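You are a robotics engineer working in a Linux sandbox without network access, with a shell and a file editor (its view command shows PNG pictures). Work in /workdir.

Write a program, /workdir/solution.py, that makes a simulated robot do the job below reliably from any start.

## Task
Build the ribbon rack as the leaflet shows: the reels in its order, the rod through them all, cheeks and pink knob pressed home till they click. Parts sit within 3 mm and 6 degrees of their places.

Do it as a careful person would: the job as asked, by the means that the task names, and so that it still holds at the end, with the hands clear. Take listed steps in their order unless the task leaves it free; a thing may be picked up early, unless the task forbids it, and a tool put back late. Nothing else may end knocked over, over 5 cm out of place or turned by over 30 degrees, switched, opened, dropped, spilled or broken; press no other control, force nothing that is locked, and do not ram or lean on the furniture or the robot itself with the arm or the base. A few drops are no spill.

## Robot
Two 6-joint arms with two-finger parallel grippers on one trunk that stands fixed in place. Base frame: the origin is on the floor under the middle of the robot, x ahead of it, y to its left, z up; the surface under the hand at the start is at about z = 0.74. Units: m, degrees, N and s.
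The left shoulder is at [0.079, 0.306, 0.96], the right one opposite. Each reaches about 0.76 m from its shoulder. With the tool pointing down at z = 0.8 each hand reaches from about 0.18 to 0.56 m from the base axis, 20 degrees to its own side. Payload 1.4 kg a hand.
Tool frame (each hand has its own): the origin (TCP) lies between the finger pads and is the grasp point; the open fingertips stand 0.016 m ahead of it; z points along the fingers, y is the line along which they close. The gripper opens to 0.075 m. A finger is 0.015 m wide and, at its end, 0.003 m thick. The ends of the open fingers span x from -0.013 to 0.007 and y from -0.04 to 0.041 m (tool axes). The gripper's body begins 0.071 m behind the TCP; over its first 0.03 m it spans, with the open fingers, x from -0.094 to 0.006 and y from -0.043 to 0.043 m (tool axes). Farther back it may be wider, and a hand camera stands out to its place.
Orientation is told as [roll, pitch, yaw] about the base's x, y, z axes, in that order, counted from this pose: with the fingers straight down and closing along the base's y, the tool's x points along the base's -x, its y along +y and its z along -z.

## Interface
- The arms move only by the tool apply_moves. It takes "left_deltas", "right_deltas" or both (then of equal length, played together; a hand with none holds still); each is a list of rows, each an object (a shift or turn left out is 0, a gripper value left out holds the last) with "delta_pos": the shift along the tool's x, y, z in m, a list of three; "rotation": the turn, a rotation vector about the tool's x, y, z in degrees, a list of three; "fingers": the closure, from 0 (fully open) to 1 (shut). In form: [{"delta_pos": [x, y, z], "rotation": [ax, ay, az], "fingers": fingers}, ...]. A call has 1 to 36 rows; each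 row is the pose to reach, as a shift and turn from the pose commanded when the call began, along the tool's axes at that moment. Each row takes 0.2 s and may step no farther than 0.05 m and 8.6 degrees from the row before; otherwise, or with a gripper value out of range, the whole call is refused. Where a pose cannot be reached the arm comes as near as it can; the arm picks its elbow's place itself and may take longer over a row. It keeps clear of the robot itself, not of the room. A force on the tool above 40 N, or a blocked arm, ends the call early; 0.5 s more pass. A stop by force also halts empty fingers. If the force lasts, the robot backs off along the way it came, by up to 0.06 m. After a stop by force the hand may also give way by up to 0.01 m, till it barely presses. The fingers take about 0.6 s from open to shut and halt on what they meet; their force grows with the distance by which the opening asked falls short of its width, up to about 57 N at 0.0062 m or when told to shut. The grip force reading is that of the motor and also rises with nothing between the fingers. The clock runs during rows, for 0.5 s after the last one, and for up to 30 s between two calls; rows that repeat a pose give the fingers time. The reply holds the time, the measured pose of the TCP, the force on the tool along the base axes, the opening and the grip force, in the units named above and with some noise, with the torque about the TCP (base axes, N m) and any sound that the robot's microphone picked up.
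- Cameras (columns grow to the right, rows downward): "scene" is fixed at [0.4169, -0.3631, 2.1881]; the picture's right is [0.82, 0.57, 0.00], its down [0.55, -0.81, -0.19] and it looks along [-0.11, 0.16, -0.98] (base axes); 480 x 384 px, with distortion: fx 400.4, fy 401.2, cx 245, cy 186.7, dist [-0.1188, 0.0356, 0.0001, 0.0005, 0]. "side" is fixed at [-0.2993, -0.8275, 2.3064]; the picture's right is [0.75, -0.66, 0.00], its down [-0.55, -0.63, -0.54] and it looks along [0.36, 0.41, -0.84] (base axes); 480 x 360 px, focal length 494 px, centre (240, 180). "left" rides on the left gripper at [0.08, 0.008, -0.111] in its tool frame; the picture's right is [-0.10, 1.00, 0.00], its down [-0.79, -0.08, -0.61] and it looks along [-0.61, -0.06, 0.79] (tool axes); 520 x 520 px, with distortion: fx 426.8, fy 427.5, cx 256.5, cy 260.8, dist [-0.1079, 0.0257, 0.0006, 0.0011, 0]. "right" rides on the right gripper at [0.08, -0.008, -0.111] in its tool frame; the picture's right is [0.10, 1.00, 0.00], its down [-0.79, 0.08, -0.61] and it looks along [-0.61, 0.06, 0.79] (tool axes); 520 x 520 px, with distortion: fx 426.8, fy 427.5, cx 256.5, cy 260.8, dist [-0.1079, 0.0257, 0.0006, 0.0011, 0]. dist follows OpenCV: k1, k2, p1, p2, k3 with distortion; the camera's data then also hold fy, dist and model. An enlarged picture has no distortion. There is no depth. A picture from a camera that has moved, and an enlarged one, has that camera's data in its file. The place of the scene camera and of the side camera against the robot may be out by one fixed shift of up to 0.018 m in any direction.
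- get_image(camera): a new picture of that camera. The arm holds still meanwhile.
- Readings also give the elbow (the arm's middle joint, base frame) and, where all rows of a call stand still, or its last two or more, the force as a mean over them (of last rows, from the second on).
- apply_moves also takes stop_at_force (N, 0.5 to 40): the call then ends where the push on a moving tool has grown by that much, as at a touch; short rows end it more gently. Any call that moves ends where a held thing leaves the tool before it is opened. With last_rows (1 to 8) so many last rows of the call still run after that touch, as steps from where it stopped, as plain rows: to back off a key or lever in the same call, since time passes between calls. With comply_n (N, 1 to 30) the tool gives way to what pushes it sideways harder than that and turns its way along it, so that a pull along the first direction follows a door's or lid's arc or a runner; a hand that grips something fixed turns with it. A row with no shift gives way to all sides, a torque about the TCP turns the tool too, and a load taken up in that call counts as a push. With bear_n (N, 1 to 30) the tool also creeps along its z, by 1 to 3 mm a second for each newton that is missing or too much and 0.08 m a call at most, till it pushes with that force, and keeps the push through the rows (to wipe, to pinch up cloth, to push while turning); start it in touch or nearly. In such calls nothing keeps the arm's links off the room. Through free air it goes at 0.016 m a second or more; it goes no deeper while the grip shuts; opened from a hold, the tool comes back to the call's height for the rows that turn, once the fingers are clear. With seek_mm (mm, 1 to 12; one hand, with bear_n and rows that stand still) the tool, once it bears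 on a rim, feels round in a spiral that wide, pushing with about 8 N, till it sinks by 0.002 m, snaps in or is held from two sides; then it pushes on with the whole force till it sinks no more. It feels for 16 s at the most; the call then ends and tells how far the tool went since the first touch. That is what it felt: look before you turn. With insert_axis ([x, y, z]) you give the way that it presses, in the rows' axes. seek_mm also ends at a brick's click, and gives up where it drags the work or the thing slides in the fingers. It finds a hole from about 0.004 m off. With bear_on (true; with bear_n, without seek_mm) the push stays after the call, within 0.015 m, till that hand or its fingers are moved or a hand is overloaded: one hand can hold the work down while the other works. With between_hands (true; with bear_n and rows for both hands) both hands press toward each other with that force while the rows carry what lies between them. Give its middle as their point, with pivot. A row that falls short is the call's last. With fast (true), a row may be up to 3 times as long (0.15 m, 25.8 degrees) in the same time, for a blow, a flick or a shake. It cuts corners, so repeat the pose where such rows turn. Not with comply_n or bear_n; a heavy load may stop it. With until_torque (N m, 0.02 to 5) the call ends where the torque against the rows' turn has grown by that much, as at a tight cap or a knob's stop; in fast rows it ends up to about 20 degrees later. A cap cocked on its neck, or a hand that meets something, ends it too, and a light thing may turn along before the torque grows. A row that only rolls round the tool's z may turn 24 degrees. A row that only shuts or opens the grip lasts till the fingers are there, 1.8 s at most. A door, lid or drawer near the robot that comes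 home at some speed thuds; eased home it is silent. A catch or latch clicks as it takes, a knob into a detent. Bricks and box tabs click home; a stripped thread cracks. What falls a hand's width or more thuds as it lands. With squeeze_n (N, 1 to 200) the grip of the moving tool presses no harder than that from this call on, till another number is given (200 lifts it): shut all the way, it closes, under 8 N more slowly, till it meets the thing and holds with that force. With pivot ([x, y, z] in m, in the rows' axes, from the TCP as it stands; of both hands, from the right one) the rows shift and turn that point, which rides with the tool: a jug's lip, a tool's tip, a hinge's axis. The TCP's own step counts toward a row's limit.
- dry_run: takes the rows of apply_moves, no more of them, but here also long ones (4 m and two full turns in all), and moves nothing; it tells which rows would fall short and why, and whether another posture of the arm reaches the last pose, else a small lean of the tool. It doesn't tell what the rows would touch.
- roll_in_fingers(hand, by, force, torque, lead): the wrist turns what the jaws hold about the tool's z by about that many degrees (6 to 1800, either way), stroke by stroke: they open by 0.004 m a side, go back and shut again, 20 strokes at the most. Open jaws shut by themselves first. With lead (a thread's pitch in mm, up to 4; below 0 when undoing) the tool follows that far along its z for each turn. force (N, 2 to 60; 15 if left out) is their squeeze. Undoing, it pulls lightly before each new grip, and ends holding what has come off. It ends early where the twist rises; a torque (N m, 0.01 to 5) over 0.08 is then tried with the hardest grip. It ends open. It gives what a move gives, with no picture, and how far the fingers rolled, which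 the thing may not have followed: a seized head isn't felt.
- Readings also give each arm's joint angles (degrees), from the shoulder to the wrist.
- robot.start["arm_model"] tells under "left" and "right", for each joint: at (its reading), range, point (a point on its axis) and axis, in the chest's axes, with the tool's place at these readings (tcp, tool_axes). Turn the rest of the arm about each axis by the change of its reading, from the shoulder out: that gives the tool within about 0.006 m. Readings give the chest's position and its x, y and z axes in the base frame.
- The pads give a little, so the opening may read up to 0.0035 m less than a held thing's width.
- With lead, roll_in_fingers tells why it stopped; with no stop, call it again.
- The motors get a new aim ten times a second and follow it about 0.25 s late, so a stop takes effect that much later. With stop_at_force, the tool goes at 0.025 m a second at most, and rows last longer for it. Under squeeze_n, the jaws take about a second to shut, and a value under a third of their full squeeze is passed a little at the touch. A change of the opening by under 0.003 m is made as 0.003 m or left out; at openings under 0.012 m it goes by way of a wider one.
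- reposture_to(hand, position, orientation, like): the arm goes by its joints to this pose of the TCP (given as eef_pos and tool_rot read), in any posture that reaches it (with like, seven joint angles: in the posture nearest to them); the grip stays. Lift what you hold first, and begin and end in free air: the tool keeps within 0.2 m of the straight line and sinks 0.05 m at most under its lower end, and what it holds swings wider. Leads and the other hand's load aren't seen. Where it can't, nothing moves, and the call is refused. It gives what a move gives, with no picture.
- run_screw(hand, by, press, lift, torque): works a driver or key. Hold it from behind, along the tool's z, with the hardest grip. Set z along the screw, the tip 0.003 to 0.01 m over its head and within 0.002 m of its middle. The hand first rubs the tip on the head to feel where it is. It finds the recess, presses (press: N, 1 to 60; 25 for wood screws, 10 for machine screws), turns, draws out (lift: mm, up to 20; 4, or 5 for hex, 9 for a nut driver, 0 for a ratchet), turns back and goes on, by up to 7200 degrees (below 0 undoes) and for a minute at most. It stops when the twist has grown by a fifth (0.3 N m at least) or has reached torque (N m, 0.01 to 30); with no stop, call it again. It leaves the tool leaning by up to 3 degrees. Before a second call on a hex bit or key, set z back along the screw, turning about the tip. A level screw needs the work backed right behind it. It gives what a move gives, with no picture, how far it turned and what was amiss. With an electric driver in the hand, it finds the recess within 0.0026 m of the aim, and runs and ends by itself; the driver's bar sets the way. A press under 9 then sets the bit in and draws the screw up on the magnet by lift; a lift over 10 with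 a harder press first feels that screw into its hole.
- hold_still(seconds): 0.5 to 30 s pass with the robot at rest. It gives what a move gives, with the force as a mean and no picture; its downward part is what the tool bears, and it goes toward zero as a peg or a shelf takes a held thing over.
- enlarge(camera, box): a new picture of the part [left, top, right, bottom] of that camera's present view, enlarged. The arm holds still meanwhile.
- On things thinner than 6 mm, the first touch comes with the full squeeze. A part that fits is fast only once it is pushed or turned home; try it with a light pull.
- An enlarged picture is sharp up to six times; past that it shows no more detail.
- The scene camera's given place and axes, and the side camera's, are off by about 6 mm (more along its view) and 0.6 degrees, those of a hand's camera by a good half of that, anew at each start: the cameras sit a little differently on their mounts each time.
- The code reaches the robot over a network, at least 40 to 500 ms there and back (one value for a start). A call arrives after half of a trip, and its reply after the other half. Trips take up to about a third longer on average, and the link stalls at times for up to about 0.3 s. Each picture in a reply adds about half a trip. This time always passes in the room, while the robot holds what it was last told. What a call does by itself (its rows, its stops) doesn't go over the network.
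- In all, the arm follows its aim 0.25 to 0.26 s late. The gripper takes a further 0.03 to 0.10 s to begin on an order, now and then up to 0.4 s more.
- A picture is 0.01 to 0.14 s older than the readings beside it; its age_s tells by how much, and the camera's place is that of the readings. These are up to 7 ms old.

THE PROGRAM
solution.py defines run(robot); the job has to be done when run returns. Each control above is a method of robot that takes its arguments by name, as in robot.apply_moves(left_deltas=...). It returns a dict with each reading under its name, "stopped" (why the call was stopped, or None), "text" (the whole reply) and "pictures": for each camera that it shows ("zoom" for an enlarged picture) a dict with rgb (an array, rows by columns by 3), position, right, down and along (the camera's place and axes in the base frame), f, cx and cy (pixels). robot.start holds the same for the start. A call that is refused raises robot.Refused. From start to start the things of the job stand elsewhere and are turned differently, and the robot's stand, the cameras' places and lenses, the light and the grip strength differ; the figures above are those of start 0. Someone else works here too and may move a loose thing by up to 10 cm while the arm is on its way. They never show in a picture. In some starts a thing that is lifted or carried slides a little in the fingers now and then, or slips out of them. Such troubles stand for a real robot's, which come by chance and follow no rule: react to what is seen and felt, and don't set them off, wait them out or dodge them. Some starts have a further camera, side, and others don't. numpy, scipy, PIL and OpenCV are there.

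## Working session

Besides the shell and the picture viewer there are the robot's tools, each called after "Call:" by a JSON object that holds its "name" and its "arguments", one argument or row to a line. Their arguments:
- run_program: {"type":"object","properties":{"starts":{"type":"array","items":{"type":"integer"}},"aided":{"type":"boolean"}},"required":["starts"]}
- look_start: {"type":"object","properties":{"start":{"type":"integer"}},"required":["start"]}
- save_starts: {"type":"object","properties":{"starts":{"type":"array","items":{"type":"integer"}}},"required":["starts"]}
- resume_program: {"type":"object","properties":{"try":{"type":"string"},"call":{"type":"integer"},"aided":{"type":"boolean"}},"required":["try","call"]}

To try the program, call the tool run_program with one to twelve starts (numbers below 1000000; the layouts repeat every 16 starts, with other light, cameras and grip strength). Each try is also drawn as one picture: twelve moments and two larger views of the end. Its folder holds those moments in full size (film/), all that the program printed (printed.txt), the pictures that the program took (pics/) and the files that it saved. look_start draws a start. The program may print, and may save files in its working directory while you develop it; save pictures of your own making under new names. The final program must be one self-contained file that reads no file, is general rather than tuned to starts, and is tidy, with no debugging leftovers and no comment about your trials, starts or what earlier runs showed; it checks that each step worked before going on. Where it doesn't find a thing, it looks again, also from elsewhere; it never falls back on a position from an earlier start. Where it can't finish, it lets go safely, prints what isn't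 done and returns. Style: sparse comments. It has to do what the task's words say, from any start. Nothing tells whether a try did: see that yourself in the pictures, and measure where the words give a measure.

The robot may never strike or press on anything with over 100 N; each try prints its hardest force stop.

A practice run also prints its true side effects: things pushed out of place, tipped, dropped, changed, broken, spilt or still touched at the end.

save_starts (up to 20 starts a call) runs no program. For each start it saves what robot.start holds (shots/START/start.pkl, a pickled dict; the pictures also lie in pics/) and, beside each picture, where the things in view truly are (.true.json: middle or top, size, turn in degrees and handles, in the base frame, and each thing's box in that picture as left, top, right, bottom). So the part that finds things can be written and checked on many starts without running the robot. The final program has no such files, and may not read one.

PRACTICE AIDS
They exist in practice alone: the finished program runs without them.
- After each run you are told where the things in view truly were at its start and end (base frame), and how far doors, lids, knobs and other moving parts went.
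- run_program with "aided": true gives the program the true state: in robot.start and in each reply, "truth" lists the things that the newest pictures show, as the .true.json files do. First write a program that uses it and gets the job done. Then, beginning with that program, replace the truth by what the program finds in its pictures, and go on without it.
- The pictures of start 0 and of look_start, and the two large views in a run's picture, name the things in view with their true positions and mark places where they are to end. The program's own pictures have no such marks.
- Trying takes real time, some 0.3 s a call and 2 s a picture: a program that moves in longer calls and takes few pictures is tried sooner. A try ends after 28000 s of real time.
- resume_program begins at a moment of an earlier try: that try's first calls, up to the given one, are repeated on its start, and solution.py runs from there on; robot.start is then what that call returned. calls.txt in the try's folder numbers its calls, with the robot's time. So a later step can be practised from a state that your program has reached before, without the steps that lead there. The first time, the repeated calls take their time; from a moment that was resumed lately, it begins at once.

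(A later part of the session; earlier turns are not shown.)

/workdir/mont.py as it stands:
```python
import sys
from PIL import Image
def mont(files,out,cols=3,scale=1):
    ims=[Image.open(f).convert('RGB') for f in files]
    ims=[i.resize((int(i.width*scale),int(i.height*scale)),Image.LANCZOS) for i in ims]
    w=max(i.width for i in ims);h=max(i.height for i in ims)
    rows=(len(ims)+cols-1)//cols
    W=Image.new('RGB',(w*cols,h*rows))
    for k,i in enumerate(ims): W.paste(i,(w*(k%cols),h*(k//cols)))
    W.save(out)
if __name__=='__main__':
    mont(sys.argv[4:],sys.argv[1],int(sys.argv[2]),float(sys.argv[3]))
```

```bash
cd /workdir/dev; cat geo.py see.py kin.py mod0.py
```

```text
import numpy as np
import cv2
from scipy.spatial import ConvexHull
from scipy.spatial.transform import Rotation

MM = 0.001
DEG = np.pi / 180
X, Y, Z = np.eye(3)


# ---------------------------------------------------------------- geometry

def unit(v):
    return np.asarray(v, float) / np.linalg.norm(v)


def turn(vector):
    return cv2.Rodrigues(np.asarray(vector, float))[0]


def turn_of(matrix):
    return Rotation.from_matrix(matrix[:3, :3]).as_rotvec()


def pose(position=(0, 0, 0), rotation=None):
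    T = np.eye(4)
    T[:3, 3] = position
    if rotation is not None:
        T[:3, :3] = rotation
    return T


def inv(T):
    return pose(-T[:3, :3].T @ T[:3, 3], T[:3, :3].T)


def apply(T, points):
    return np.asarray(points, float) @ T[:3, :3].T + T[:3, 3]


def spin(axis, degrees):
    return pose(rotation=turn(unit(axis) * degrees * DEG))


def flat(x, y, yaw, z=0.0):
    return pose((x, y, z), turn(Z * yaw))


def yaw_of(T):
    return np.arctan2(T[1, 0] - T[0, 1], T[0, 0] + T[1, 1])


def nudge(step):
    return pose(step[:3], turn(step[3:]))


def gap_of(A, B):
    """Shift and turn from pose A to pose B, along A's axes."""
    D = inv(A) @ B
    return np.r_[D[:3, 3], turn_of(D)]


def square_up(matrix):
    U, _, V = np.linalg.svd(matrix)
    return U @ V


class Solid:
    """A convex piece of one material, less any convex holes."""

    def __init__(self, points, material, holes=(), tracked=True):
        self.points = np.asarray(points, float) * MM
        self.material, self.holes, self.tracked = material, holes, tracked
        hull = ConvexHull(self.points)
        planes = hull.equations
        self.planes = planes[np.unique(planes.round(5) + 0.0, axis=0, return_index=True)[1]]
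        ends, normals = [], []
        for i, (corners, around) in enumerate(zip(hull.simplices, hull.neighbors)):
            for k, j in enumerate(around):
                if j > i and planes[i, :3] @ planes[j, :3] < 0.9999:
                    ends.append(self.points[np.delete(corners, k)])
                    normals.append([planes[i, :3], planes[j, :3]])
        self.ends, self.normals = np.array(ends), np.array(normals)
        self.sharp = (self.normals[:, 0] * self.normals[:, 1]).sum(1) < 0.85
        self.centre = (self.points.min(0) + self.points.max(0)) / 2
        self.radius = np.linalg.norm(self.points - self.centre, axis=1).max()

    def span(self, eye, rays):
        rate = rays @ self.planes[:, :3].T
        rate[np.abs(rate) < 1e-12] = 1e-12
        t = -(self.planes[:, :3] @ eye + self.planes[:, 3]) / rate
        enter, leave = np.where(rate < 0, t, -np.inf), np.where(rate > 0, t, np.inf)
        return enter.max(1), leave.min(1), self.planes[enter.argmax(1), :3], self.planes[leave.argmin(1), :3]

    def cast(self, eye, rays):
        near, far, normal, _ = self.span(eye, rays)
        for hole in self.holes:
            h_near, h_far, _, h_normal = hole.span(eye, rays)
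            inside = (h_near <= near + 1e-6) & (near < h_far)
            near = np.where(inside, h_far, near)
            normal = np.where(inside[:, None], -h_normal, normal)
        return np.where((near < far - 1e-6) & (near > 0), near, np.inf), normal

    def outline(self, eye):
        facing = ((eye - self.ends[:, :1]) * self.normals).sum(2) > 0
        keep = np.where(self.sharp, facing.any(1), facing[:, 0] != facing[:, 1])
        return np.concatenate([self.ends[keep]] + [h.ends[h.sharp] for h in self.holes])


def box(x, y, z):
    return [(a, b, c) for a in x for b in y for c in z]


def slab(profile, y):
    """An x-z profile drawn out along y."""
    return [(a, b, c) for a, c in profile for b in y]


def lathe(profile, sides=32):
    """A profile of (y, radius) turned about y."""
    angles = np.arange(sides) * 2 * np.pi / sides
    return [(r * np.cos(a), y, r * np.sin(a)) for y, r in profile for a in angles]


def both(half):
    return -half, half


# ---------------------------------------------------------------- seeing

class View:
    """A picture with its lens; T is the camera's place as the robot reports it."""

    def __init__(self, picture):
        self.rgb = np.asarray(picture['rgb'])
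        self.height, self.width = self.rgb.shape[:2]
        self.f = np.array([picture['f'], picture.get('fy', picture['f'])], float)
        self.c = np.array([picture['cx'], picture['cy']], float) - 0.5
        self.dist = np.array(picture.get('dist', np.zeros(5)), float)
        self.T = pose(picture['position'], square_up(np.array([picture[k] for k in ('right', 'down', 'along')]).T))
        self.smooth = cv2.GaussianBlur(self.rgb.astype(np.float32), (0, 0), 0.8)

    def project(self, points):
        """Pixels of points given in the camera's frame."""
        x, y = np.moveaxis(points[..., :2] / np.maximum(points[..., 2:], 1e-3), -1, 0)
        k1, k2, p1, p2, _ = self.dist
        r2 = np.minimum(x * x + y * y, 1.5)
        gain = 1 + k1 * r2 + k2 * r2 * r2
        return np.stack([x * gain + 2 * p1 * x * y + p2 * (r2 + 2 * x * x),
                         y * gain + 2 * p2 * x * y + p1 * (r2 + 2 * y * y)], -1) * self.f + self.c

    def rays(self, pixels):
        pixels = np.asarray(pixels, float)
        points = np.concatenate([(pixels - self.c) / self.f, np.ones(pixels.shape[:-1] + (1,))], -1)
        for _ in range(6):
            points[..., :2] += (pixels - self.project(points)) / self.f
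        return points / np.linalg.norm(points, axis=-1, keepdims=True)

    def inside(self, pixels, margin=0):
        return ((pixels >= margin) & (pixels <= np.array([self.width, self.height]) - 1 - margin)).all(-1)

    def colours(self, pixels):
        grid = pixels.reshape(len(pixels), -1, 2).astype(np.float32)
        found = cv2.remap(self.smooth, grid[..., 0], grid[..., 1], cv2.INTER_LINEAR, borderMode=cv2.BORDER_REPLICATE)
        return found.reshape(pixels.shape[:-1] + (3,))


def cast(bodies, rays):
    """Depth, normal and material met by rays; bodies are (solids, pose in the camera's frame)."""
    depth, normals = np.full(len(rays), np.inf), np.zeros((len(rays), 3))
    material = np.full(len(rays), MATERIALS.index('unknown'))
    for solids, T in bodies:
        eye, local = inv(T)[:3, 3], rays @ T[:3, :3]
        for solid in solids:
            to = solid.centre - eye
            near = np.flatnonzero(to @ to - (local @ to) ** 2 < solid.radius ** 2)
            if len(near):
                t, normal = solid.cast(eye, local[near])
                first = t < depth[near]
                hit = near[first]
                depth[hit], normals[hit] = t[first], normal[first] @ T[:3, :3].T
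                material[hit] = MATERIALS.index(solid.material)
    return depth, normals, material


class Edges:
    """Points on the edges of one body that should show in a view, with the change of colour across each."""

    def __init__(self, view, solids, T, others, up, spacing=5):
        self.view = view
        eye = inv(T)[:3, 3]
        ends = np.concatenate([s.outline(eye) for s in solids if s.tracked])
        seen = apply(T, ends)
        ahead = (seen[..., 2] > 0.01).any(1)
        ends, seen = ends[ahead], seen[ahead]
        length = np.linalg.norm(np.cross(seen[:, 0], seen[:, 1]), axis=1) / (seen.mean(1) ** 2).sum(1) * view.f[0]
        total = np.cumsum(np.minimum(length, 4000))
        marks = np.arange(spacing / 2, total[-1] if len(total) else 0, spacing)
        index = np.searchsorted(total, marks)
        part = (total[index] - marks) / np.minimum(length, 4000)[index]
        tangent = ends[index, 1] - ends[index, 0]
        points = ends[index, 0] + tangent * part[:, None]
        seen = apply(T, points)
        keep = view.inside(view.project(seen), -40) & (seen[:, 2] > 0.02)
        self.points, self.tangent, seen = points[keep], tangent[keep], seen[keep]
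        pixels, normal = self.place(T)
        reach = np.linalg.norm(seen, axis=1)
        sides = view.rays(pixels + np.array([-0.3, 0.3, -2.5, 2.5])[:, None, None] * normal)
        depth, normals, material = (a.reshape(4, len(pixels), *a.shape[1:])
                                    for a in cast([(solids, T)] + others, sides.reshape(-1, 3)))
        shade = np.log(0.62 + 0.38 * normals @ up)
        tone = TONES[material] + shade[..., None]
        slack = 0.3 * MM + 2.5 * reach / view.f[0]
        keep = (np.abs(depth[:2] - reach) < slack).any(0) & (depth[:2] > reach - 3 * slack).all(0)
        keep &= (material[0] != material[1]) | ((normals[0] * normals[1]).sum(1) < 0.85)
        keep &= (material[0] == material[2]) & (material[1] == material[3])
        keep &= (material != MATERIALS.index('masked')).all(0)
        change = tone[1] - tone[0]
        size = np.linalg.norm(change, axis=1)
        vague = (material[:2] == MATERIALS.index('unknown')).any(0) | (size < 0.3)
        self.points, self.tangent = self.points[keep], self.tangent[keep]
        self.change = (change / np.maximum(size, 1e-6)[:, None])[keep]
        self.vague = vague[keep]
        self.weight = np.where(material[0] != material[1], 1.0, 0.6)[keep]

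    def place(self, T):
        pixels = self.view.project(apply(T, self.points))
        along = self.view.project(apply(T, self.points + 0.01 * self.tangent)) - pixels
        along /= np.maximum(np.linalg.norm(along, axis=1, keepdims=True), 1e-9)
        return pixels, along[:, ::-1] * [-1, 1]

    def strength(self, before, after):
        """How much like the expected edge a step between two colours is, from 0 to 1."""
        step = np.log(after + 8) - np.log(before + 8)
        size = np.linalg.norm(step, axis=-1)
        shape = (-1,) + (1,) * (size.ndim - 1)
        match = (step * self.change.reshape(shape + (3,))).sum(-1) / np.maximum(size, 1e-6)
        size = size * np.where(self.vague.reshape(shape), 0.7, np.clip((match - 0.1) / 0.6, 0, 1))
        return size ** 2 / (size ** 2 + 0.14 ** 2)

    def match(self, T, reach):
        """For each point: its pixel, its normal, the offset to the nearest fitting edge and that edge's worth."""
        pixels, normal = self.place(T)
        steps = np.arange(-reach - 2, reach + 3)
        line = pixels[:, None] + steps[None, :, None] * normal[:, None]
        side = 1.2 * normal[:, None, ::-1] * [-1, 1]
        colours = sum(self.view.colours(line + k * side) for k in (-1, 0, 1)) / 3
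        slope = np.linalg.norm(colours[:, 2:] - colours[:, :-2], axis=2)
        worth = self.strength(colours[:, :-4], colours[:, 4:])
        left, middle, right = slope[:, :-2], slope[:, 1:-1], slope[:, 2:]
        worth = worth * ((middle >= left) & (middle >= right) & self.view.inside(line[:, 2:-2], 2))
        best = (worth * middle ** 0.5 * np.exp(-(steps[2:-2] / (1.1 * reach)) ** 2)).argmax(1)
        a, b, c, worth = (v[np.arange(len(best)), best] for v in (left, middle, right, worth))
        offset = best - reach + np.clip(0.5 * (c - a) / np.maximum(2 * b - a - c, 1e-6), -0.5, 0.5)
        return pixels, normal, offset, worth

    def slopes(self, T, normal):
        """Change of each point's offset with a small shift and turn of the body."""
        seen = apply(T, self.points)
        n = normal * self.view.f
        across = np.c_[n, -(n * seen[:, :2]).sum(1) / seen[:, 2]] / seen[:, 2:] @ T[:3, :3]
        return np.c_[across, np.cross(self.points, across)]


# ---------------------------------------------------------------- the arm's geometry

JOINTS = [0, 1, 3, 4, 5, 6]
DOWNWARD = np.diag([-1.0, 1.0, -1.0])


class Chain:
    def __init__(self, model, chest):
        self.rest = np.radians(model['at'])[JOINTS]
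        self.limits = np.radians(model['range'])[JOINTS]
        self.points = apply(chest, np.array(model['point'])[JOINTS])
        self.axes = np.array([chest[:3, :3] @ unit(model['axis'][j]) for j in JOINTS])
        self.tool = chest @ pose(model['tcp'], square_up(np.array(model['tool_axes']).T))

    def frames(self, q):
        R, t, axes, points = np.eye(3), np.zeros(3), np.empty((6, 3)), np.empty((6, 3))
        for j in range(6):
            axes[j], points[j] = R @ self.axes[j], R @ self.points[j] + t
            R = R @ turn(self.axes[j] * (q[j] - self.rest[j]))
            t = points[j] - R @ self.points[j]
        return pose(t, R) @ self.tool, axes, points

    def forward(self, q):
        return self.frames(q)[0]

    def jacobian(self, q):
        T, axes, points = self.frames(q)
        return T, np.vstack([np.cross(axes, T[:3, 3] - points).T, axes.T])

    def solve(self, goal, q):
        """Joint angles near q that reach the goal, or None."""
        for _ in range(40):
            T, J = self.jacobian(q)
            miss = np.r_[goal[:3, 3] - T[:3, 3], 0.2 * cv2.Rodrigues(goal[:3, :3] @ T[:3, :3].T)[0].ravel()]
            if miss @ miss < 1e-11:
                return q
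            J[3:] *= 0.2
            step = J.T @ np.linalg.solve(J @ J.T + 2e-5 * np.eye(6), miss)
            ahead = np.clip(q + step * min(1, 0.5 / np.abs(step).max()), *self.limits.T)
            if np.abs(ahead - q).max() < 1e-6:
                break
            q = ahead
        return None
COLOURS = {'table': (185, 168, 135), 'felt': (92, 100, 110), 'pine': (200, 160, 105), 'walnut': (115, 75, 52),
           'ruler': (215, 195, 100), 'pink': (200, 85, 115), 'card': (200, 195, 180), 'hand': (48, 48, 48),
           'red': (175, 40, 42), 'yellow': (205, 160, 35), 'green': (55, 130, 65), 'blue': (50, 100, 175),
           'purple': (115, 60, 150), 'unknown': (128, 128, 128), 'masked': (128, 128, 128)}
MATERIALS = list(COLOURS)
TONES = np.log(np.array(list(COLOURS.values())) + 8.0)
TABLE=[Solid(box(both(1500),both(1500),(-30,0)),'table',tracked=False)]
```

```bash
cd /workdir/dev; cat rec.py tools.py par.py reach.py lib0.py; cat par.json; cat ../solution.py | tail -40
```

```text
import pickle
def rpy(a): return Rotation.from_euler('xyz',a,degrees=True).as_matrix()@DOWNWARD
class Rec:
    def __init__(s,robot):
        st=robot.start
        s.r=robot;s.log=[('start',{},st)];s.state=st
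        s.ch={h:Chain(st['arm_model'][h],pose(st['chest position'])) for h in('left','right')}
        s.q={h:s.read(h) for h in s.ch}
    def read(s,h):
        q=np.radians(s.state[h+'_joint angles'])[JOINTS]
        a=s.ch[h].solve(pose(s.state[h+'_eef_pos'],rpy(s.state[h+'_tool_rot'])),q)
        return q if a is None else a
    def call(s,name,tag=None,**k):
        r=getattr(s.r,name)(**k)
        if 'left_eef_pos' in r: s.state=r
        s.log.append((name,dict(k,tag=tag,cmd=dict(s.q),read={h:s.read(h) for h in s.q},state={a:b for a,b in s.state.items() if a!='pictures'}),r))
        ex=[l for l in r['text'].split('\n') if not l.startswith(('left_','right_','chest','time_s','taken')) and 'allow' not in l and 'times' not in l]
        if ex: print(len(s.log)-1,tag,ex)
        return r
    def save(s): pickle.dump(s.log,open('log.pkl','wb'))
    def play(s,paths,fingers=None,tag=None,**k):
        a={}
        for h,Q in paths.items():
            T0=s.ch[h].forward(s.q[h]);a[h+'_deltas']=[]
            for q in Q:
                d=gap_of(T0,s.ch[h].forward(q))
                a[h+'_deltas'].append(dict(delta_pos=d[:3].tolist(),rotation=np.degrees(d[3:]).tolist(),**({} if fingers is None else {'fingers':fingers})))
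            s.q[h]=Q[-1]
        return s.call('apply_moves',tag=tag,**a,**k)
    def ik(s,h,T,m=3):
        q=s.ch[h].solve(T,s.q[h])
        if q is None or np.min([q-s.ch[h].limits[:,0],s.ch[h].limits[:,1]-q])<m*DEG or q[2]<22*DEG: return None
        return q
    def goto(s,tg,hold=2,**k):
        Q={h:(s.ik(h,T) if np.ndim(T)==2 else T) for h,T in tg.items()}
        if any(q is None for q in Q.values()): print('unreachable',k.get('tag'));return None
        for n in range(1,60):
            P={h:np.linspace(s.q[h],q,n+1) for h,q in Q.items()}
            ok=True
            for h,p in P.items():
                F=[s.ch[h].forward(q) for q in p]
                for a,b in zip(F,F[1:]):
                    d=gap_of(a,b);ok&=np.linalg.norm(d[:3])<.04 and np.linalg.norm(d[3:])<7.5*DEG
            if ok: break
        return s.play({h:list(p[1:])+[p[-1]]*hold for h,p in P.items()},**k)
    def pic(s,cam,tag=None): return s.call('get_image',tag=tag,camera=cam)['pictures'][cam]
    def zoom(s,cam,box,tag=None): return s.call('enlarge',tag=tag,camera=cam,box=[int(b) for b in box])['pictures']['zoom']
def lookpose(P,R,d):
    cam=np.array([0.08,0,-0.111]);al=np.array([-0.61,0,0.79])
    return pose(np.array(P)-R@(cam+al*d+np.array([0.79,0,0.61])*d*0.3),R)
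import pickle,glob,json,sys,os
D=os.path.dirname(os.path.abspath(__file__))
for m in ('geo','mod0','see','kin','rec'): exec(open(f'{D}/{m}.py').read())
np.set_printoptions(precision=3,suppress=True,linewidth=170)
from PIL import Image
def log(n): return pickle.load(open(glob.glob(f'{D}/../runs/{n}*/log.pkl')[0],'rb'))
def pics(n): return [(k.get('tag'),k.get('camera'),c,p,k,r) for nm,k,r in log(n)[1:] for c,p in r['pictures'].items()]
def grid(ims,out,cols):
    w=max(i.shape[1] for i in ims);h=max(i.shape[0] for i in ims);rows=-(-len(ims)//cols)
    W=np.zeros((h*rows,w*cols,3),np.uint8)
    for k,i in enumerate(ims): W[h*(k//cols):h*(k//cols)+i.shape[0],w*(k%cols):w*(k%cols)+i.shape[1]]=i
    Image.fromarray(W).save(f'{D}/../pics/{out}.png')
def overlay(view,sets,s=2,gamma=0.75):
    im=cv2.resize((255*(view.rgb/255.)**gamma).astype(np.uint8),None,fx=s,fy=s,interpolation=cv2.INTER_CUBIC)
    for e,T in sets:
        if not len(e.points): continue
        px,n,off,w=e.match(T,2)
        for p,o,ww in zip(px,off,w):
            cv2.circle(im,tuple(int(v) for v in ((p+.5)*s-.5)*16),int(10*s**.5),(0,255,0) if ww>.3 and abs(o)<1 else (255,0,0),-1,cv2.LINE_AA,4)
    return im
def rect(view,T,u,v,origin,ur,vr,res=0.25,step=10):
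    # rectified picture of a plane of a body (mm)
    a=np.arange(ur[0],ur[1],res);b=np.arange(vr[0],vr[1],res)
    P=(np.array(origin)+a[None,:,None]*u+b[:,None,None]*v)*MM
    px=view.project(apply(T,P)).astype(np.float32)
    im=cv2.remap((255*(view.rgb/255.)**.7).astype(np.uint8),px[...,0],px[...,1],cv2.INTER_CUBIC)
    ov=im.copy()
    for x in range(int(np.ceil(ur[0]/step))*step,int(ur[1]),step):
        c=int(round((x-ur[0])/res));cv2.line(ov,(c,0),(c,len(b)),(0,255,255),1);cv2.putText(im,str(x),(c+1,10),0,.35,(0,0,255));cv2.putText(ov,str(x),(c+1,10),0,.35,(0,0,255))
    for y in range(int(np.ceil(vr[0]/step))*step,int(vr[1]),step):
        c=int(round((y-vr[0])/res));cv2.line(ov,(0,c),(len(a),c),(0,255,255),1);cv2.putText(im,str(y),(0,c-1),0,.35,(0,0,255));cv2.putText(ov,str(y),(0,c-1),0,.35,(0,0,255))
    return cv2.addWeighted(im,.75,ov,.25,0)
def simplefit(views,solids,T,others=lambda T:[],reaches=(24,12,6,3,2,2),sig=(.02,.02,.02,.05,.05,.05)):
    T0=T
    for reach in reaches:
        E=[Edges(v,solids,T,[(TABLE,T)]+others(T),T[:3,2]) for v in views]
        for it in range(3):
            H=np.diag(1/np.array(sig)**2);g=-H@gap_of(T0,T)
            for e in E:
                if not len(e.points): continue
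                px,n,off,w=e.match(T,reach);J=e.slopes(T,n)
                w=w*e.weight/(1+(off/(.35*reach))**2)/(.35*reach)**2
                H=H+J.T@(J*w[:,None]);g=g+J.T@(w*off)
            T=T@nudge(np.linalg.solve(H,g))
    return T,E
from tools import *
from scipy.spatial import cKDTree
from types import SimpleNamespace as NS
PAR=dict(ph=16,rx0=-50.5,rx1=-36.5,ry=102,sy0=83.6,sy1=94.4,sx=13.3,wi=8,wt=21,wo=25,wh=29,wy=83,pitch=33.6,dt=1.5,dx=22,dh=39,
 bh=8,felt=130,hx=60,hw=27,hl=75,hh=24,cy=50,ct=5,cw=24,ch=50,cz=26,chr=6,
 rodx=-90,rodz=34,rodr=5,tip0=-110,tip1=-98,tipr=2.5,h0=96,h1=117,hr=12,hc0=1.5,hc1=3,
 restw=11,restt=4,resth=29,ry0=-75,ry1=60,
 kx=-12,ky=-60,kz=24,kr=12,kl=12,kc=3,kcr=9.5,khr=5.5,cradx=14,crady=15,cradh=14,
 R=26,W=15,fw=2,rr=25,ro=21,ri=12,rb=8,rz=35,fx=24,fy0=16,fy1=19,fh=28,ex0=22,ex1=26,ey=15,eh=20)
if os.path.exists(D+'/par.json'): PAR.update(json.load(open(D+'/par.json')))
def mv(pts,o): return np.array(pts,float)+o
def base_m(p):
    slots=[Solid(box(both(p.sx),(s*p.sy0,s*p.sy1),(2,p.ph+.001)),'walnut') for s in(-1,1)]
    return [Solid(box(both(55),both(115),(0,p.ph)),'walnut',slots),Solid(box((p.rx0,p.rx1),both(p.ry),(p.ph,p.ph+.2)),'ruler')]+\
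      [Solid(slab([(s*p.wi,p.ph),(s*p.wt,p.wh),(s*p.wo,p.wh),(s*p.wo,p.ph)],both(p.wy)),'walnut') for s in(-1,1)]+\
      [Solid(box(both(p.dx),(k*p.pitch-p.dt,k*p.pitch+p.dt),(p.ph,p.dh)),'walnut') for k in(-1.5,-.5,.5,1.5)]
def cheek_m(p,o):
    arc=[(p.cw*np.cos(a),p.cz+(p.ch-p.cz)*np.sin(a)) for a in np.linspace(0,np.pi,13)]
    return [Solid(mv(slab(arc+[(-p.cw,0),(p.cw,0)],both(p.ct)),o),'pine',[Solid(mv(lathe([(-p.ct-.001,p.chr),(p.ct+.001,p.chr)]),np.array(o)+[0,0,p.cz]),'pine')])]
def board_m(p): return [Solid(box(both(135),both(135),(0,p.bh)),'pine'),Solid(box(both(p.felt),both(p.felt),(p.bh,p.bh+.3)),'felt')]
def frame_m(p):
    o=[p.rodx,0,p.rodz];k=[p.kx,p.ky,p.kz]
    return board_m(p)+[Solid(box((p.hx-p.hw,p.hx+p.hw),both(p.hl),(p.bh,p.hh)),'walnut')]+cheek_m(p,[p.hx,p.cy,p.hh])+cheek_m(p,[p.hx,-p.cy,p.hh])+\
      [Solid(mv(lathe([(p.tip0,p.tipr),(p.tip1,p.rodr),(p.h0,p.rodr)]),o),'pine'),Solid(mv(lathe([(p.h0,p.hr-p.hc0),(p.h0+p.hc0,p.hr),(p.h1-p.hc1,p.hr),(p.h1,p.hr-p.hc1)]),o),'pine')]+\
      [Solid(box((p.rodx-p.restw,p.rodx+p.restw),(y-p.restt,y+p.restt),(p.bh,p.resth)),'walnut') for y in(p.ry0,p.ry1)]+\
      [Solid(mv(lathe([(-p.kl,p.kcr),(p.kc-p.kl,p.kr),(p.kl-p.kc,p.kr),(p.kl,p.kcr)]),k),'pink',[Solid(mv(lathe([(-5,p.khr),(p.kl+.001,p.khr)]),k),'pink')]),
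       Solid(mv(box(both(p.cradx),both(p.crady),(p.bh,p.cradh)),[p.kx,p.ky,0]),'walnut')]
SPOTS={'red':(60,-75),'purple':(60,0),'green':(60,75),'yellow':(-60,-40),'blue':(-60,40)}
def reel_m(p,c,o):
    def L(y0,y1,r,m,hole=None): return Solid(mv(lathe([(y0,r),(y1,r)]),o),m,[] if hole is None else [Solid(mv(lathe([(min(y0,y1)-.001,hole),(max(y0,y1)+.001,hole)]),o),m)])
    return [L(p.fw-p.W,p.W-p.fw,p.rr,c,p.rb)]+[q for s in(-1,1) for q in (L(s*(p.W-p.fw),s*p.W,p.R,'card',p.rb),L(s*p.W,s*(p.W+.1),p.ro,c,p.ri))]
def reels_m(p):
    S=board_m(p)
    for c,(x,y) in SPOTS.items():
        S+=reel_m(p,c,[x,y,p.rz])
        for s in(-1,1):
            S+=[Solid(mv(box(both(p.fx),(s*p.fy0,s*p.fy1),(p.bh,p.fh)),[x,y,0]),'walnut'),Solid(mv(box((s*p.ex0,s*p.ex1),both(p.ey),(p.bh,p.eh)),[x,y,0]),'walnut')]
    return S
def verts(S): return np.concatenate([q.points for s in S for q in [s,*s.holes]])
def paramfit(model,obs,names,reaches=(6,4,3,2,2),others=lambda v,T:[],sig=3):
    # obs: list of [views,T]
    for reach in reaches:
        S=model(NS(**PAR));V=verts(S)
        dV=np.array([(verts(model(NS(**dict(PAR,**{n:PAR[n]+.05}))))-V)/.05 for n in names])
        allq=[q for s in S for q in [s,*s.holes]];EI=[];o=0
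        for q in allq:
            EI.append(cKDTree(q.points).query(q.ends)[1]+o);o+=len(q.points)
        EI=np.concatenate(EI);A=V[EI[:,0]];Tn=V[EI[:,1]]-A;tree=cKDTree(Tn)
        n=len(names);N=n+6*len(obs);H=np.eye(N)*1e-6;g=np.zeros(N);H[:n,:n]+=np.eye(n)/sig**2;rs=[]
        for i,(views,T) in enumerate(obs):
            for v in views:
                e=Edges(v,S,T,[(TABLE,T)]+others(v,T),T[:3,2],4)
                if not len(e.points): continue
                px,nn,off,w=e.match(T,reach);J=e.slopes(T,nn)
                dP=np.zeros((len(px),n,3))
                for k,c in enumerate(tree.query_ball_point(e.tangent,1e-9)):
                    c=np.array(c);f=((e.points[k]-A[c])*Tn[c]).sum(1)/(Tn[c]**2).sum(1)
                    j=np.linalg.norm(A[c]+np.clip(f,0,1)[:,None]*Tn[c]-e.points[k],axis=1).argmin()
                    dP[k]=dV[:,EI[c[j],0]]*(1-f[j])+dV[:,EI[c[j],1]]*f[j]
                Jf=np.zeros((len(px),N));Jf[:,:n]=(dP*J[:,None,:3]).sum(2);Jf[:,n+6*i:n+6*i+6]=J
                rs.append(off[w>.3])
                w=w*e.weight/(1+(off/(.35*reach))**2)/(.35*reach)**2
                H+=Jf.T@(Jf*w[:,None]);g+=Jf.T@(w*off)
            H[n+6*i:n+6*i+6,n+6*i:n+6*i+6]+=np.diag(1/np.array([.02]*3+[.02]*3)**2)
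        d=np.linalg.solve(H,g)
        for k,m in enumerate(names): PAR[m]+=d[k]
        for i,o in enumerate(obs): o[1]=o[1]@nudge(d[n+6*i:n+6*i+6])
    sd=np.sqrt(np.diag(np.linalg.inv(H)))
    print('mad',np.median(np.abs(np.concatenate(rs))),' '.join(f'{m}={PAR[m]:.2f}({sd[k]:.2f})' for k,m in enumerate(names)))
def savepar(): json.dump(PAR,open(D+'/par.json','w'))
def shiftsearch(v,S,T,rng=60,others=[]):
    e=Edges(v,S,T,[(TABLE,T)]+others,T[:3,2],7)
    px,n=e.place(T);sh=np.mgrid[-rng:rng+1:3,-rng:rng+1:3].reshape(2,-1).T
    best=[]
    for c in np.array_split(sh,len(sh)//200+1):
        q=px[:,None]+c
        best.append((e.strength(v.colours(q-3*n[:,None]),v.colours(q+3*n[:,None]))*v.inside(q)*(e.weight*np.where(e.vague,.3,1))[:,None]).sum(0))
    s=sh[np.concatenate(best).argmax()];m=px[v.inside(px)].mean(0);a,b=v.rays([m,m+s])
    return pose(rotation=turn(np.cross(a,b)))@T
from tools import *
def layout(s):
    t=json.load(open(f'{D}/../shots/{s}/pics/000_scene.true.json'))['things']+json.load(open(f'{D}/../shots/{s}/pics/000_side.true.json'))['things']
    T={x['name']:x for x in t}
    def F(n): return flat(*T[n]['centre'][:2],(T[n]['yaw']+90)*DEG,.74)
    rod=T['rack rod'];fr=flat(*rod['centre'][:2],rod['yaw']*DEG,.74)@pose((.091,-.0035,0))
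    return F('ribbon rack base'),F('ribbon rack frame parts board') if 'ribbon rack frame parts board' in T else fr,F('ribbon rack reel parts board')
st=pickle.load(open(f'{D}/../shots/0/start.pkl','rb'))
ch={h:Chain(st['arm_model'][h],pose(st['chest position'])) for h in('left','right')}
DN=pose(rotation=DOWNWARD)
def tool(p,yaw,lean,fwd=0): return pose(np.array(p)*MM)@spin(Y,-fwd)@spin(Z,yaw)@spin(Y,-lean)@DN
def ok(h,T,up=.04):
    for dz in(0,up):
        G=pose((0,0,dz))@T;c=ch[h];d=G[:3,3]-c.points[0];a=np.arctan2(d[1],d[0])*(1 if h=='right' else -1)
        q=c.solve(G,np.array([a,.8,1.2,.8,1.57,0]))
        if q is None or q[2]<35*DEG or np.min([q-c.limits[:,0],c.limits[:,1]-q])<5*DEG: return False
    return True
def rng(h,F,p,yaw,fwd=0):
    g=[l for l in range(-30,71,5) if ok(h,F@tool(p,yaw,l,fwd))]
    return f'{g[0]}..{g[-1]}'.rjust(8) if g else '       -'
if __name__=='__main__':
  print('    base           | L:cheekL A/B, cheekR A/B | L slotL A/B | L slotR A/B | R slotL A/B | R slotR A/B | R red f0/f15 | R pick red f0/f15| L rod pick, start, end | L knob A/B| R knob')
  for s in range(16):
    B,F,R=layout(s)
    print(str(s).rjust(2),B[:2,3].round(2),int(yaw_of(B)/DEG),'|',rng('left',F,(60,50,60),0),rng('left',F,(60,50,55),-90),rng('left',F,(60,-50,60),0),rng('left',F,(60,-50,55),-90),'|',
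      rng('left',B,(0,89,55),0),rng('left',B,(0,89,50),-90),'|',rng('left',B,(0,-89,55),0),rng('left',B,(0,-89,50),-90),'|',rng('right',B,(0,89,55),0),rng('right',B,(0,89,50),90),'|',rng('right',B,(0,-89,55),0),rng('right',B,(0,-89,50),90),'|',
      rng('right',B,(0,68,52),90),rng('right',B,(0,68,52),90,15),'|',rng('right',R,(60,-75,42),90),rng('right',R,(60,-75,42),90,15),'|',rng('left',F,(-91,107,40),-90),rng('left',B,(0,325,52),-90),rng('left',B,(0,105,52),-90),'|',rng('left',F,(-12,-60,30),0),rng('left',F,(-12,-60,30),-90),'|',rng('right',B,(0,-110,52),90))
import numpy as np, pickle, time
from scipy.spatial.transform import Rotation as Rot
R0=np.diag([-1.,1,-1])
def rv(v): return Rot.from_rotvec(v).as_matrix()
def rvec(R): return Rot.from_matrix(R).as_rotvec()
def rpy(a): return Rot.from_euler('xyz',a,degrees=True).as_matrix()@R0
class Rec:
    def __init__(s,robot):
        s.r=robot;s.log=[('start',{},robot.start)];s.state=robot.start
        s.cmd={h:(np.array(robot.start[h+'_eef_pos']),rpy(robot.start[h+'_tool_rot'])) for h in('left','right')}
    def call(s,name,tag=None,**k):
        r=getattr(s.r,name)(**k)
        if 'left_eef_pos' in r: s.state=r
        s.log.append((name,dict(k,tag=tag,cmd=dict(s.cmd),state={a:b for a,b in s.state.items() if a!='pictures'}),r))
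        if r.get('stopped'): print('STOP',r['stopped'])
        return r
    def save(s): pickle.dump(s.log,open('log.pkl','wb'))
    def goto(s,tg,fingers=None,step=0.035,hold=0,tag=None,**k):
        D={};n=1
        for h,(p,R) in tg.items():
            p0,Rc=s.cmd[h]
            D[h]=(Rc.T@(np.array(p)-p0),np.degrees(rvec(Rc.T@R)))
            n=max(n,int(np.ceil(max(np.linalg.norm(D[h][0])/step,np.linalg.norm(D[h][1])/7))))
            s.cmd[h]=(np.array(p,float),R)
        a={}
        for h,(d,w) in D.items():
            a[h+'_deltas']=[dict(delta_pos=list(map(float,d*min(i,n)/n)),rotation=list(map(float,w*min(i,n)/n)),**({} if fingers is None else {'fingers':fingers})) for i in range(1,n+1+hold)]
        return s.call('apply_moves',tag=tag,**a,**k)
    def pic(s,cam,tag=None): return s.call('get_image',tag=tag,camera=cam)['pictures'][cam]
    def zoom(s,cam,box,tag=None): return s.call('enlarge',tag=tag,camera=cam,box=[int(b) for b in box])['pictures']['zoom']
def proj(p,P):
    d=np.array(P)-p['position']
    x,y,z=d@p['right'],d@p['down'],d@p['along']
    x/=z;y/=z
    k=1+(p['dist'][0]*(x*x+y*y)+p['dist'][1]*(x*x+y*y)**2 if 'dist' in p else 0)
    return p['cx']+p['f']*x*k,p['cy']+p['f']*y*k
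def lookpose(P,R,d):
    cam=np.array([0.08,0,-0.111]);al=np.array([-0.61,0,0.79])
    return np.array(P)-R@(cam+al*d+np.array([0.79,0,0.61])*d*0.33),R
{"ph": 16.923617911278633, "rx0": -51.042154528639934, "rx1": -36.923511276537596, "ry": 101.50851896318265, "sy0": 83.76578937731183, "sy1": 94.28946619000874, "sx": 13.336730407208508, "wi": 7.728193816409029, "wt": 20.971781605199663, "wo": 25.225851145588514, "wh": 27.762718497641234, "wy": 83.4341672375576, "pitch": 33.86953779622843, "dt": 1.5988261477388666, "dx": 20.043128214744826, "dh": 39.381212875902385, "bh": 7.4030468521723165, "felt": 130.203778949116, "hx": 60.47320786205682, "hw": 29.97730263219416, "hl": 85.51718986652422, "hh": 22.889826831635073, "cy": 50.3280283016456, "ct": 4.8323028489526525, "cw": 23.914296574693697, "ch": 52.093995575864426, "cz": 30.986486826816833, "chr": 6.02814103816003, "rodx": -90.81904663928607, "rodz": 34.07224969153685, "rodr": 4.903233827755226, "tip0": -110.01989934030965, "tip1": -97.50662031766241, "tipr": 3.326647191578677, "h0": 96.07183167294683, "h1": 118.6341444294506, "hr": 11.630387234566117, "hc0": 1.5, "hc1": 3, "restw": 10.351353705297669, "restt": 4.880544968314709, "resth": 33.07660419556418, "ry0": -75.61929407602473, "ry1": 60.42991655576384, "kx": -11.95294686188476, "ky": -60.40368069211294, "kz": 24.050928888999202, "kr": 12.499189316799187, "kl": 12.175143393721678, "kc": 2.475628370360764, "kcr": 9.624082106175127, "khr": 5.618193394330072, "cradx": 12.960073730491269, "crady": 14.969517152639874, "cradh": 16.235997496917157, "R": 26.115745649704987, "W": 15.054266739926263, "fw": 1.600631372680796, "rr": 26.120785695307312, "ro": 20.982670683852053, "ri": 12.535980374432517, "rb": 8.08673754551647, "rz": 35, "fx": 23.65141063388324, "fy0": 15.055225506508032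, "fy1": 18.682066027498102, "fh": 25.873522772857992, "ex0": 18.59772105223708, "ex1": 24.89097463881021, "ey": 15.505314298214165, "eh": 17.987474192386625}        return s.call('apply_moves',tag=tag,**a,**k)
    def ik(s,h,T,m=3):
        q=s.ch[h].solve(T,s.q[h])
        if q is None or np.min([q-s.ch[h].limits[:,0],s.ch[h].limits[:,1]-q])<m*DEG or q[2]<22*DEG: return None
        return q
    def goto(s,tg,hold=2,**k):
        Q={h:(s.ik(h,T) if np.ndim(T)==2 else T) for h,T in tg.items()}
        if any(q is None for q in Q.values()): print('unreachable',k.get('tag'));return None
        for n in range(1,60):
            P={h:np.linspace(s.q[h],q,n+1) for h,q in Q.items()}
            ok=True
            for h,p in P.items():
                F=[s.ch[h].forward(q) for q in p]
                for a,b in zip(F,F[1:]):
                    d=gap_of(a,b);ok&=np.linalg.norm(d[:3])<.04 and np.linalg.norm(d[3:])<7.5*DEG
            if ok: break
        return s.play({h:list(p[1:])+[p[-1]]*hold for h,p in P.items()},**k)
    def pic(s,cam,tag=None): return s.call('get_image',tag=tag,camera=cam)['pictures'][cam]
    def zoom(s,cam,box,tag=None): return s.call('enlarge',tag=tag,camera=cam,box=[int(b) for b in box])['pictures']['zoom']
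def lookpose(P,R,d):
    cam=np.array([0.08,0,-0.111]);al=np.array([-0.61,0,0.79])
    return pose(np.array(P)-R@(cam+al*d+np.array([0.79,0,0.61])*d*0.3),R)
def run(robot):
    r=Rec(robot)
    def shot(tag):
        for cam in ('scene','side'):
            v=View(robot.start['pictures'][cam]);T=r.ch['left'].forward(r.read('left'))
            c=apply(inv(v.T)@T,[-.01,0,-.09]);u,w=v.project(c);s=.17*v.f[0]/c[2]
            r.zoom(cam,[u-s,w-s*.8,u+s,w+s*.8],tag)
    try:
        r.goto({'left':pose([0.25,0.55,0.95],rpy([0,0,30])),'right':pose([0.25,-0.55,0.95],rpy([0,0,-30]))})
        R=rpy([0,-90,0])
        for roll in (0,90,-90):
            r.goto({'left':pose([0.62,0.25,1.1],R@turn(Z*roll*DEG))},hold=3,fingers=0);shot('open')
            r.play({'left':[r.q['left']]*5},fingers=1);shot('shut')
        r.goto({'left':pose([0.3,0.45,0.95],rpy([0,-10,30])),'right':pose([0.3,-0.45,0.95],rpy([0,-10,-30]))},fingers=0)
        r.goto({'left':pose([0.35,0.42,0.93],rpy([0,10,0])),'right':pose([0.35,-0.42,0.93],rpy([0,10,0]))},fingers=0)
        for f in (0,.3,.6,.87,1):
            r.play({h:[r.q[h]]*5 for h in r.q},fingers=f);r.pic('left','fingers');r.pic('right','fingers')
    finally: r.save()
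```

View /workdir/start0/pics/000_scene.png

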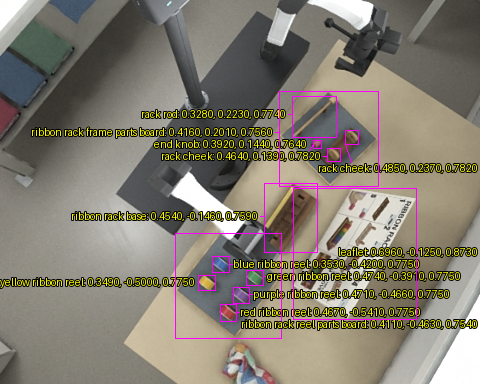

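```bash
cd /workdir; ls runs/007_start6 runs/007_start6/pics runs/008_start2/pics; cat shots/0/pics/*scene*.true.json | head -120
```

```text
runs/007_start6:
calls.txt
film
film.png
log.pkl
pics
printed.txt
solution.py

runs/007_start6/pics:
000_left.json
000_left.png
000_right.json
000_right.png
000_scene.json
000_scene.png
000_side.json
000_side.png
003_left.json
003_left.png
006_left.json
006_left.png
008_left.json
008_left.png
010_left.json
010_left.png
013_left.json
013_left.png
015_left.json
015_left.png
017_left.json
017_left.png
019_left.json
019_left.png
022_left.json
022_left.png
024_left.json
024_left.png
026_left.json
026_left.png
029_left.json
029_left.png
031_left.json
031_left.png
033_left.json
033_left.png
035_left.json
035_left.png
038_left.json
038_left.png
040_left.json
040_left.png
042_left.json
042_left.png
044_left.json
044_left.png
047_left.json
047_left.png
049_left.json
049_left.png
051_left.json
051_left.png
054_left.json
054_left.png
055_zoom.json
055_zoom.png
057_left.json
057_left.png
058_zoom.json
058_zoom.png
061_left.json
061_left.png
062_zoom.json
062_zoom.png
064_left.json
064_left.png
065_zoom.json
065_zoom.png
068_left.json
068_left.png
069_zoom.json
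069_zoom.png
071_left.json
071_left.png
072_zoom.json
072_zoom.png
075_left.json
075_left.png
076_zoom.json
076_zoom.png
078_left.json
078_left.png
079_zoom.json
079_zoom.png
082_left.json
082_left.png
083_zoom.json
083_zoom.png
085_left.json
085_left.png
086_zoom.json
086_zoom.png
089_left.json
089_left.png
090_zoom.json
090_zoom.png
092_left.json
092_left.png
093_zoom.json
093_zoom.png
096_left.json
096_left.png
098_left.json
098_left.png
100_left.json
100_left.png
103_left.json
103_left.png
105_left.json
105_left.png
109_right.json
109_right.png
110_zoom.json
110_zoom.png
112_right.json
112_right.png
113_zoom.json
113_zoom.png
116_right.json
116_right.png
117_zoom.json
117_zoom.png
119_right.json
119_right.png
120_zoom.json
120_zoom.png
123_right.json
123_right.png
124_zoom.json
124_zoom.png
126_right.json
126_right.png
127_zoom.json
127_zoom.png
130_right.json
130_right.png
131_zoom.json
131_zoom.png

runs/008_start2/pics:
000_left.json
000_left.png
000_right.json
000_right.png
000_scene.json
000_scene.png
000_side.json
000_side.png
004_zoom.json
004_zoom.png
005_zoom.json
005_zoom.png
007_zoom.json
007_zoom.png
008_zoom.json
008_zoom.png
011_zoom.json
011_zoom.png
012_zoom.json
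012_zoom.png
014_zoom.json
014_zoom.png
015_zoom.json
015_zoom.png
016_zoom.json
016_zoom.png
017_zoom.json
017_zoom.png
019_zoom.json
019_zoom.png
020_zoom.json
020_zoom.png
025_left.json
025_left.png
026_right.json
026_right.png
029_left.json
029_left.png
030_right.json
030_right.png
032_left.json
032_left.png
033_right.json
033_right.png
035_left.json
035_left.png
036_right.json
036_right.png
039_left.json
039_left.png
040_right.json
040_right.png
{"time_s": 0.0, "things": [{"name": "ribbon rack base", "centre": [0.454, -0.146, 0.759], "size": [0.23, 0.11, 0.039], "yaw": -90.0, "tilt": 0, "foot_top_z": [0.74, 0.779], "box": [264, 183, 317, 252]}, {"name": "red ribbon reel", "centre": [0.467, -0.541, 0.775], "size": [0.052, 0.052, 0.03], "yaw": -3.0, "tilt": 90, "foot_top_z": [0.749, 0.801], "box": [220, 304, 236, 321]}, {"name": "yellow ribbon reel", "centre": [0.349, -0.5, 0.775], "size": [0.052, 0.052, 0.03], "yaw": -3.0, "tilt": 90, "foot_top_z": [0.749, 0.801], "box": [198, 275, 215, 290]}, {"name": "green ribbon reel", "centre": [0.474, -0.391, 0.775], "size": [0.052, 0.052, 0.03], "yaw": -2.0, "tilt": 90, "foot_top_z": [0.749, 0.801], "box": [246, 270, 263, 285]}, {"name": "blue ribbon reel", "centre": [0.353, -0.42, 0.775], "size": [0.052, 0.052, 0.03], "yaw": -2.0, "tilt": 90, "foot_top_z": [0.749, 0.801], "box": [212, 256, 229, 272]}, {"name": "purple ribbon reel", "centre": [0.471, -0.466, 0.775], "size": [0.052, 0.052, 0.03], "yaw": -3.0, "tilt": 90, "foot_top_z": [0.749, 0.801], "box": [233, 287, 249, 303]}, {"name": "rack rod", "centre": [0.328, 0.223, 0.774], "size": [0.024, 0.024, 0.227], "yaw": -12.0, "tilt": 90, "foot_top_z": [0.759, 0.788], "box": [292, 96, 336, 137]}, {"name": "rack cheek", "centre": [0.485, 0.237, 0.782], "size": [0.01, 0.048, 0.064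], "yaw": -102.0, "tilt": 0, "foot_top_z": [0.75, 0.814], "box": [345, 130, 358, 144]}, {"name": "rack cheek", "centre": [0.464, 0.139, 0.782], "size": [0.01, 0.048, 0.064], "yaw": -102.0, "tilt": 0, "foot_top_z": [0.75, 0.814], "box": [327, 148, 340, 161]}, {"name": "end knob", "centre": [0.392, 0.144, 0.764], "size": [0.024, 0.024, 0.024], "yaw": -12.0, "tilt": 90, "foot_top_z": [0.749, 0.778], "box": [313, 140, 321, 148]}, {"name": "ribbon rack reel parts board", "centre": [0.411, -0.463, 0.754], "size": [0.27, 0.27, 0.028], "yaw": -93.0, "tilt": 0, "foot_top_z": [0.74, 0.768], "box": [175, 233, 281, 338]}, {"name": "ribbon rack frame parts board", "centre": [0.416, 0.201, 0.756], "size": [0.27, 0.27, 0.032], "yaw": -102.0, "tilt": 0, "foot_top_z": [0.74, 0.772], "box": [279, 91, 378, 186]}, {"name": "leaflet", "centre": [0.696, -0.125, 0.873], "size": [0.42, 0.193, 0.265], "yaw": -88.0, "tilt": 0, "foot_top_z": [0.74, 1.005], "box": [293, 188, 416, 319]}]}
```

```bash
cd /workdir; ls pics | head -80; python3 mont.py pics/m1.png 3 1 runs/007_start6/pics/0{03,13,22,54,61,75}_left.png; cat runs/007_start6/printed.txt | tail -30
```

```text
m.png
m2.png
scenes.png
unreachable base
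unreachable base
```

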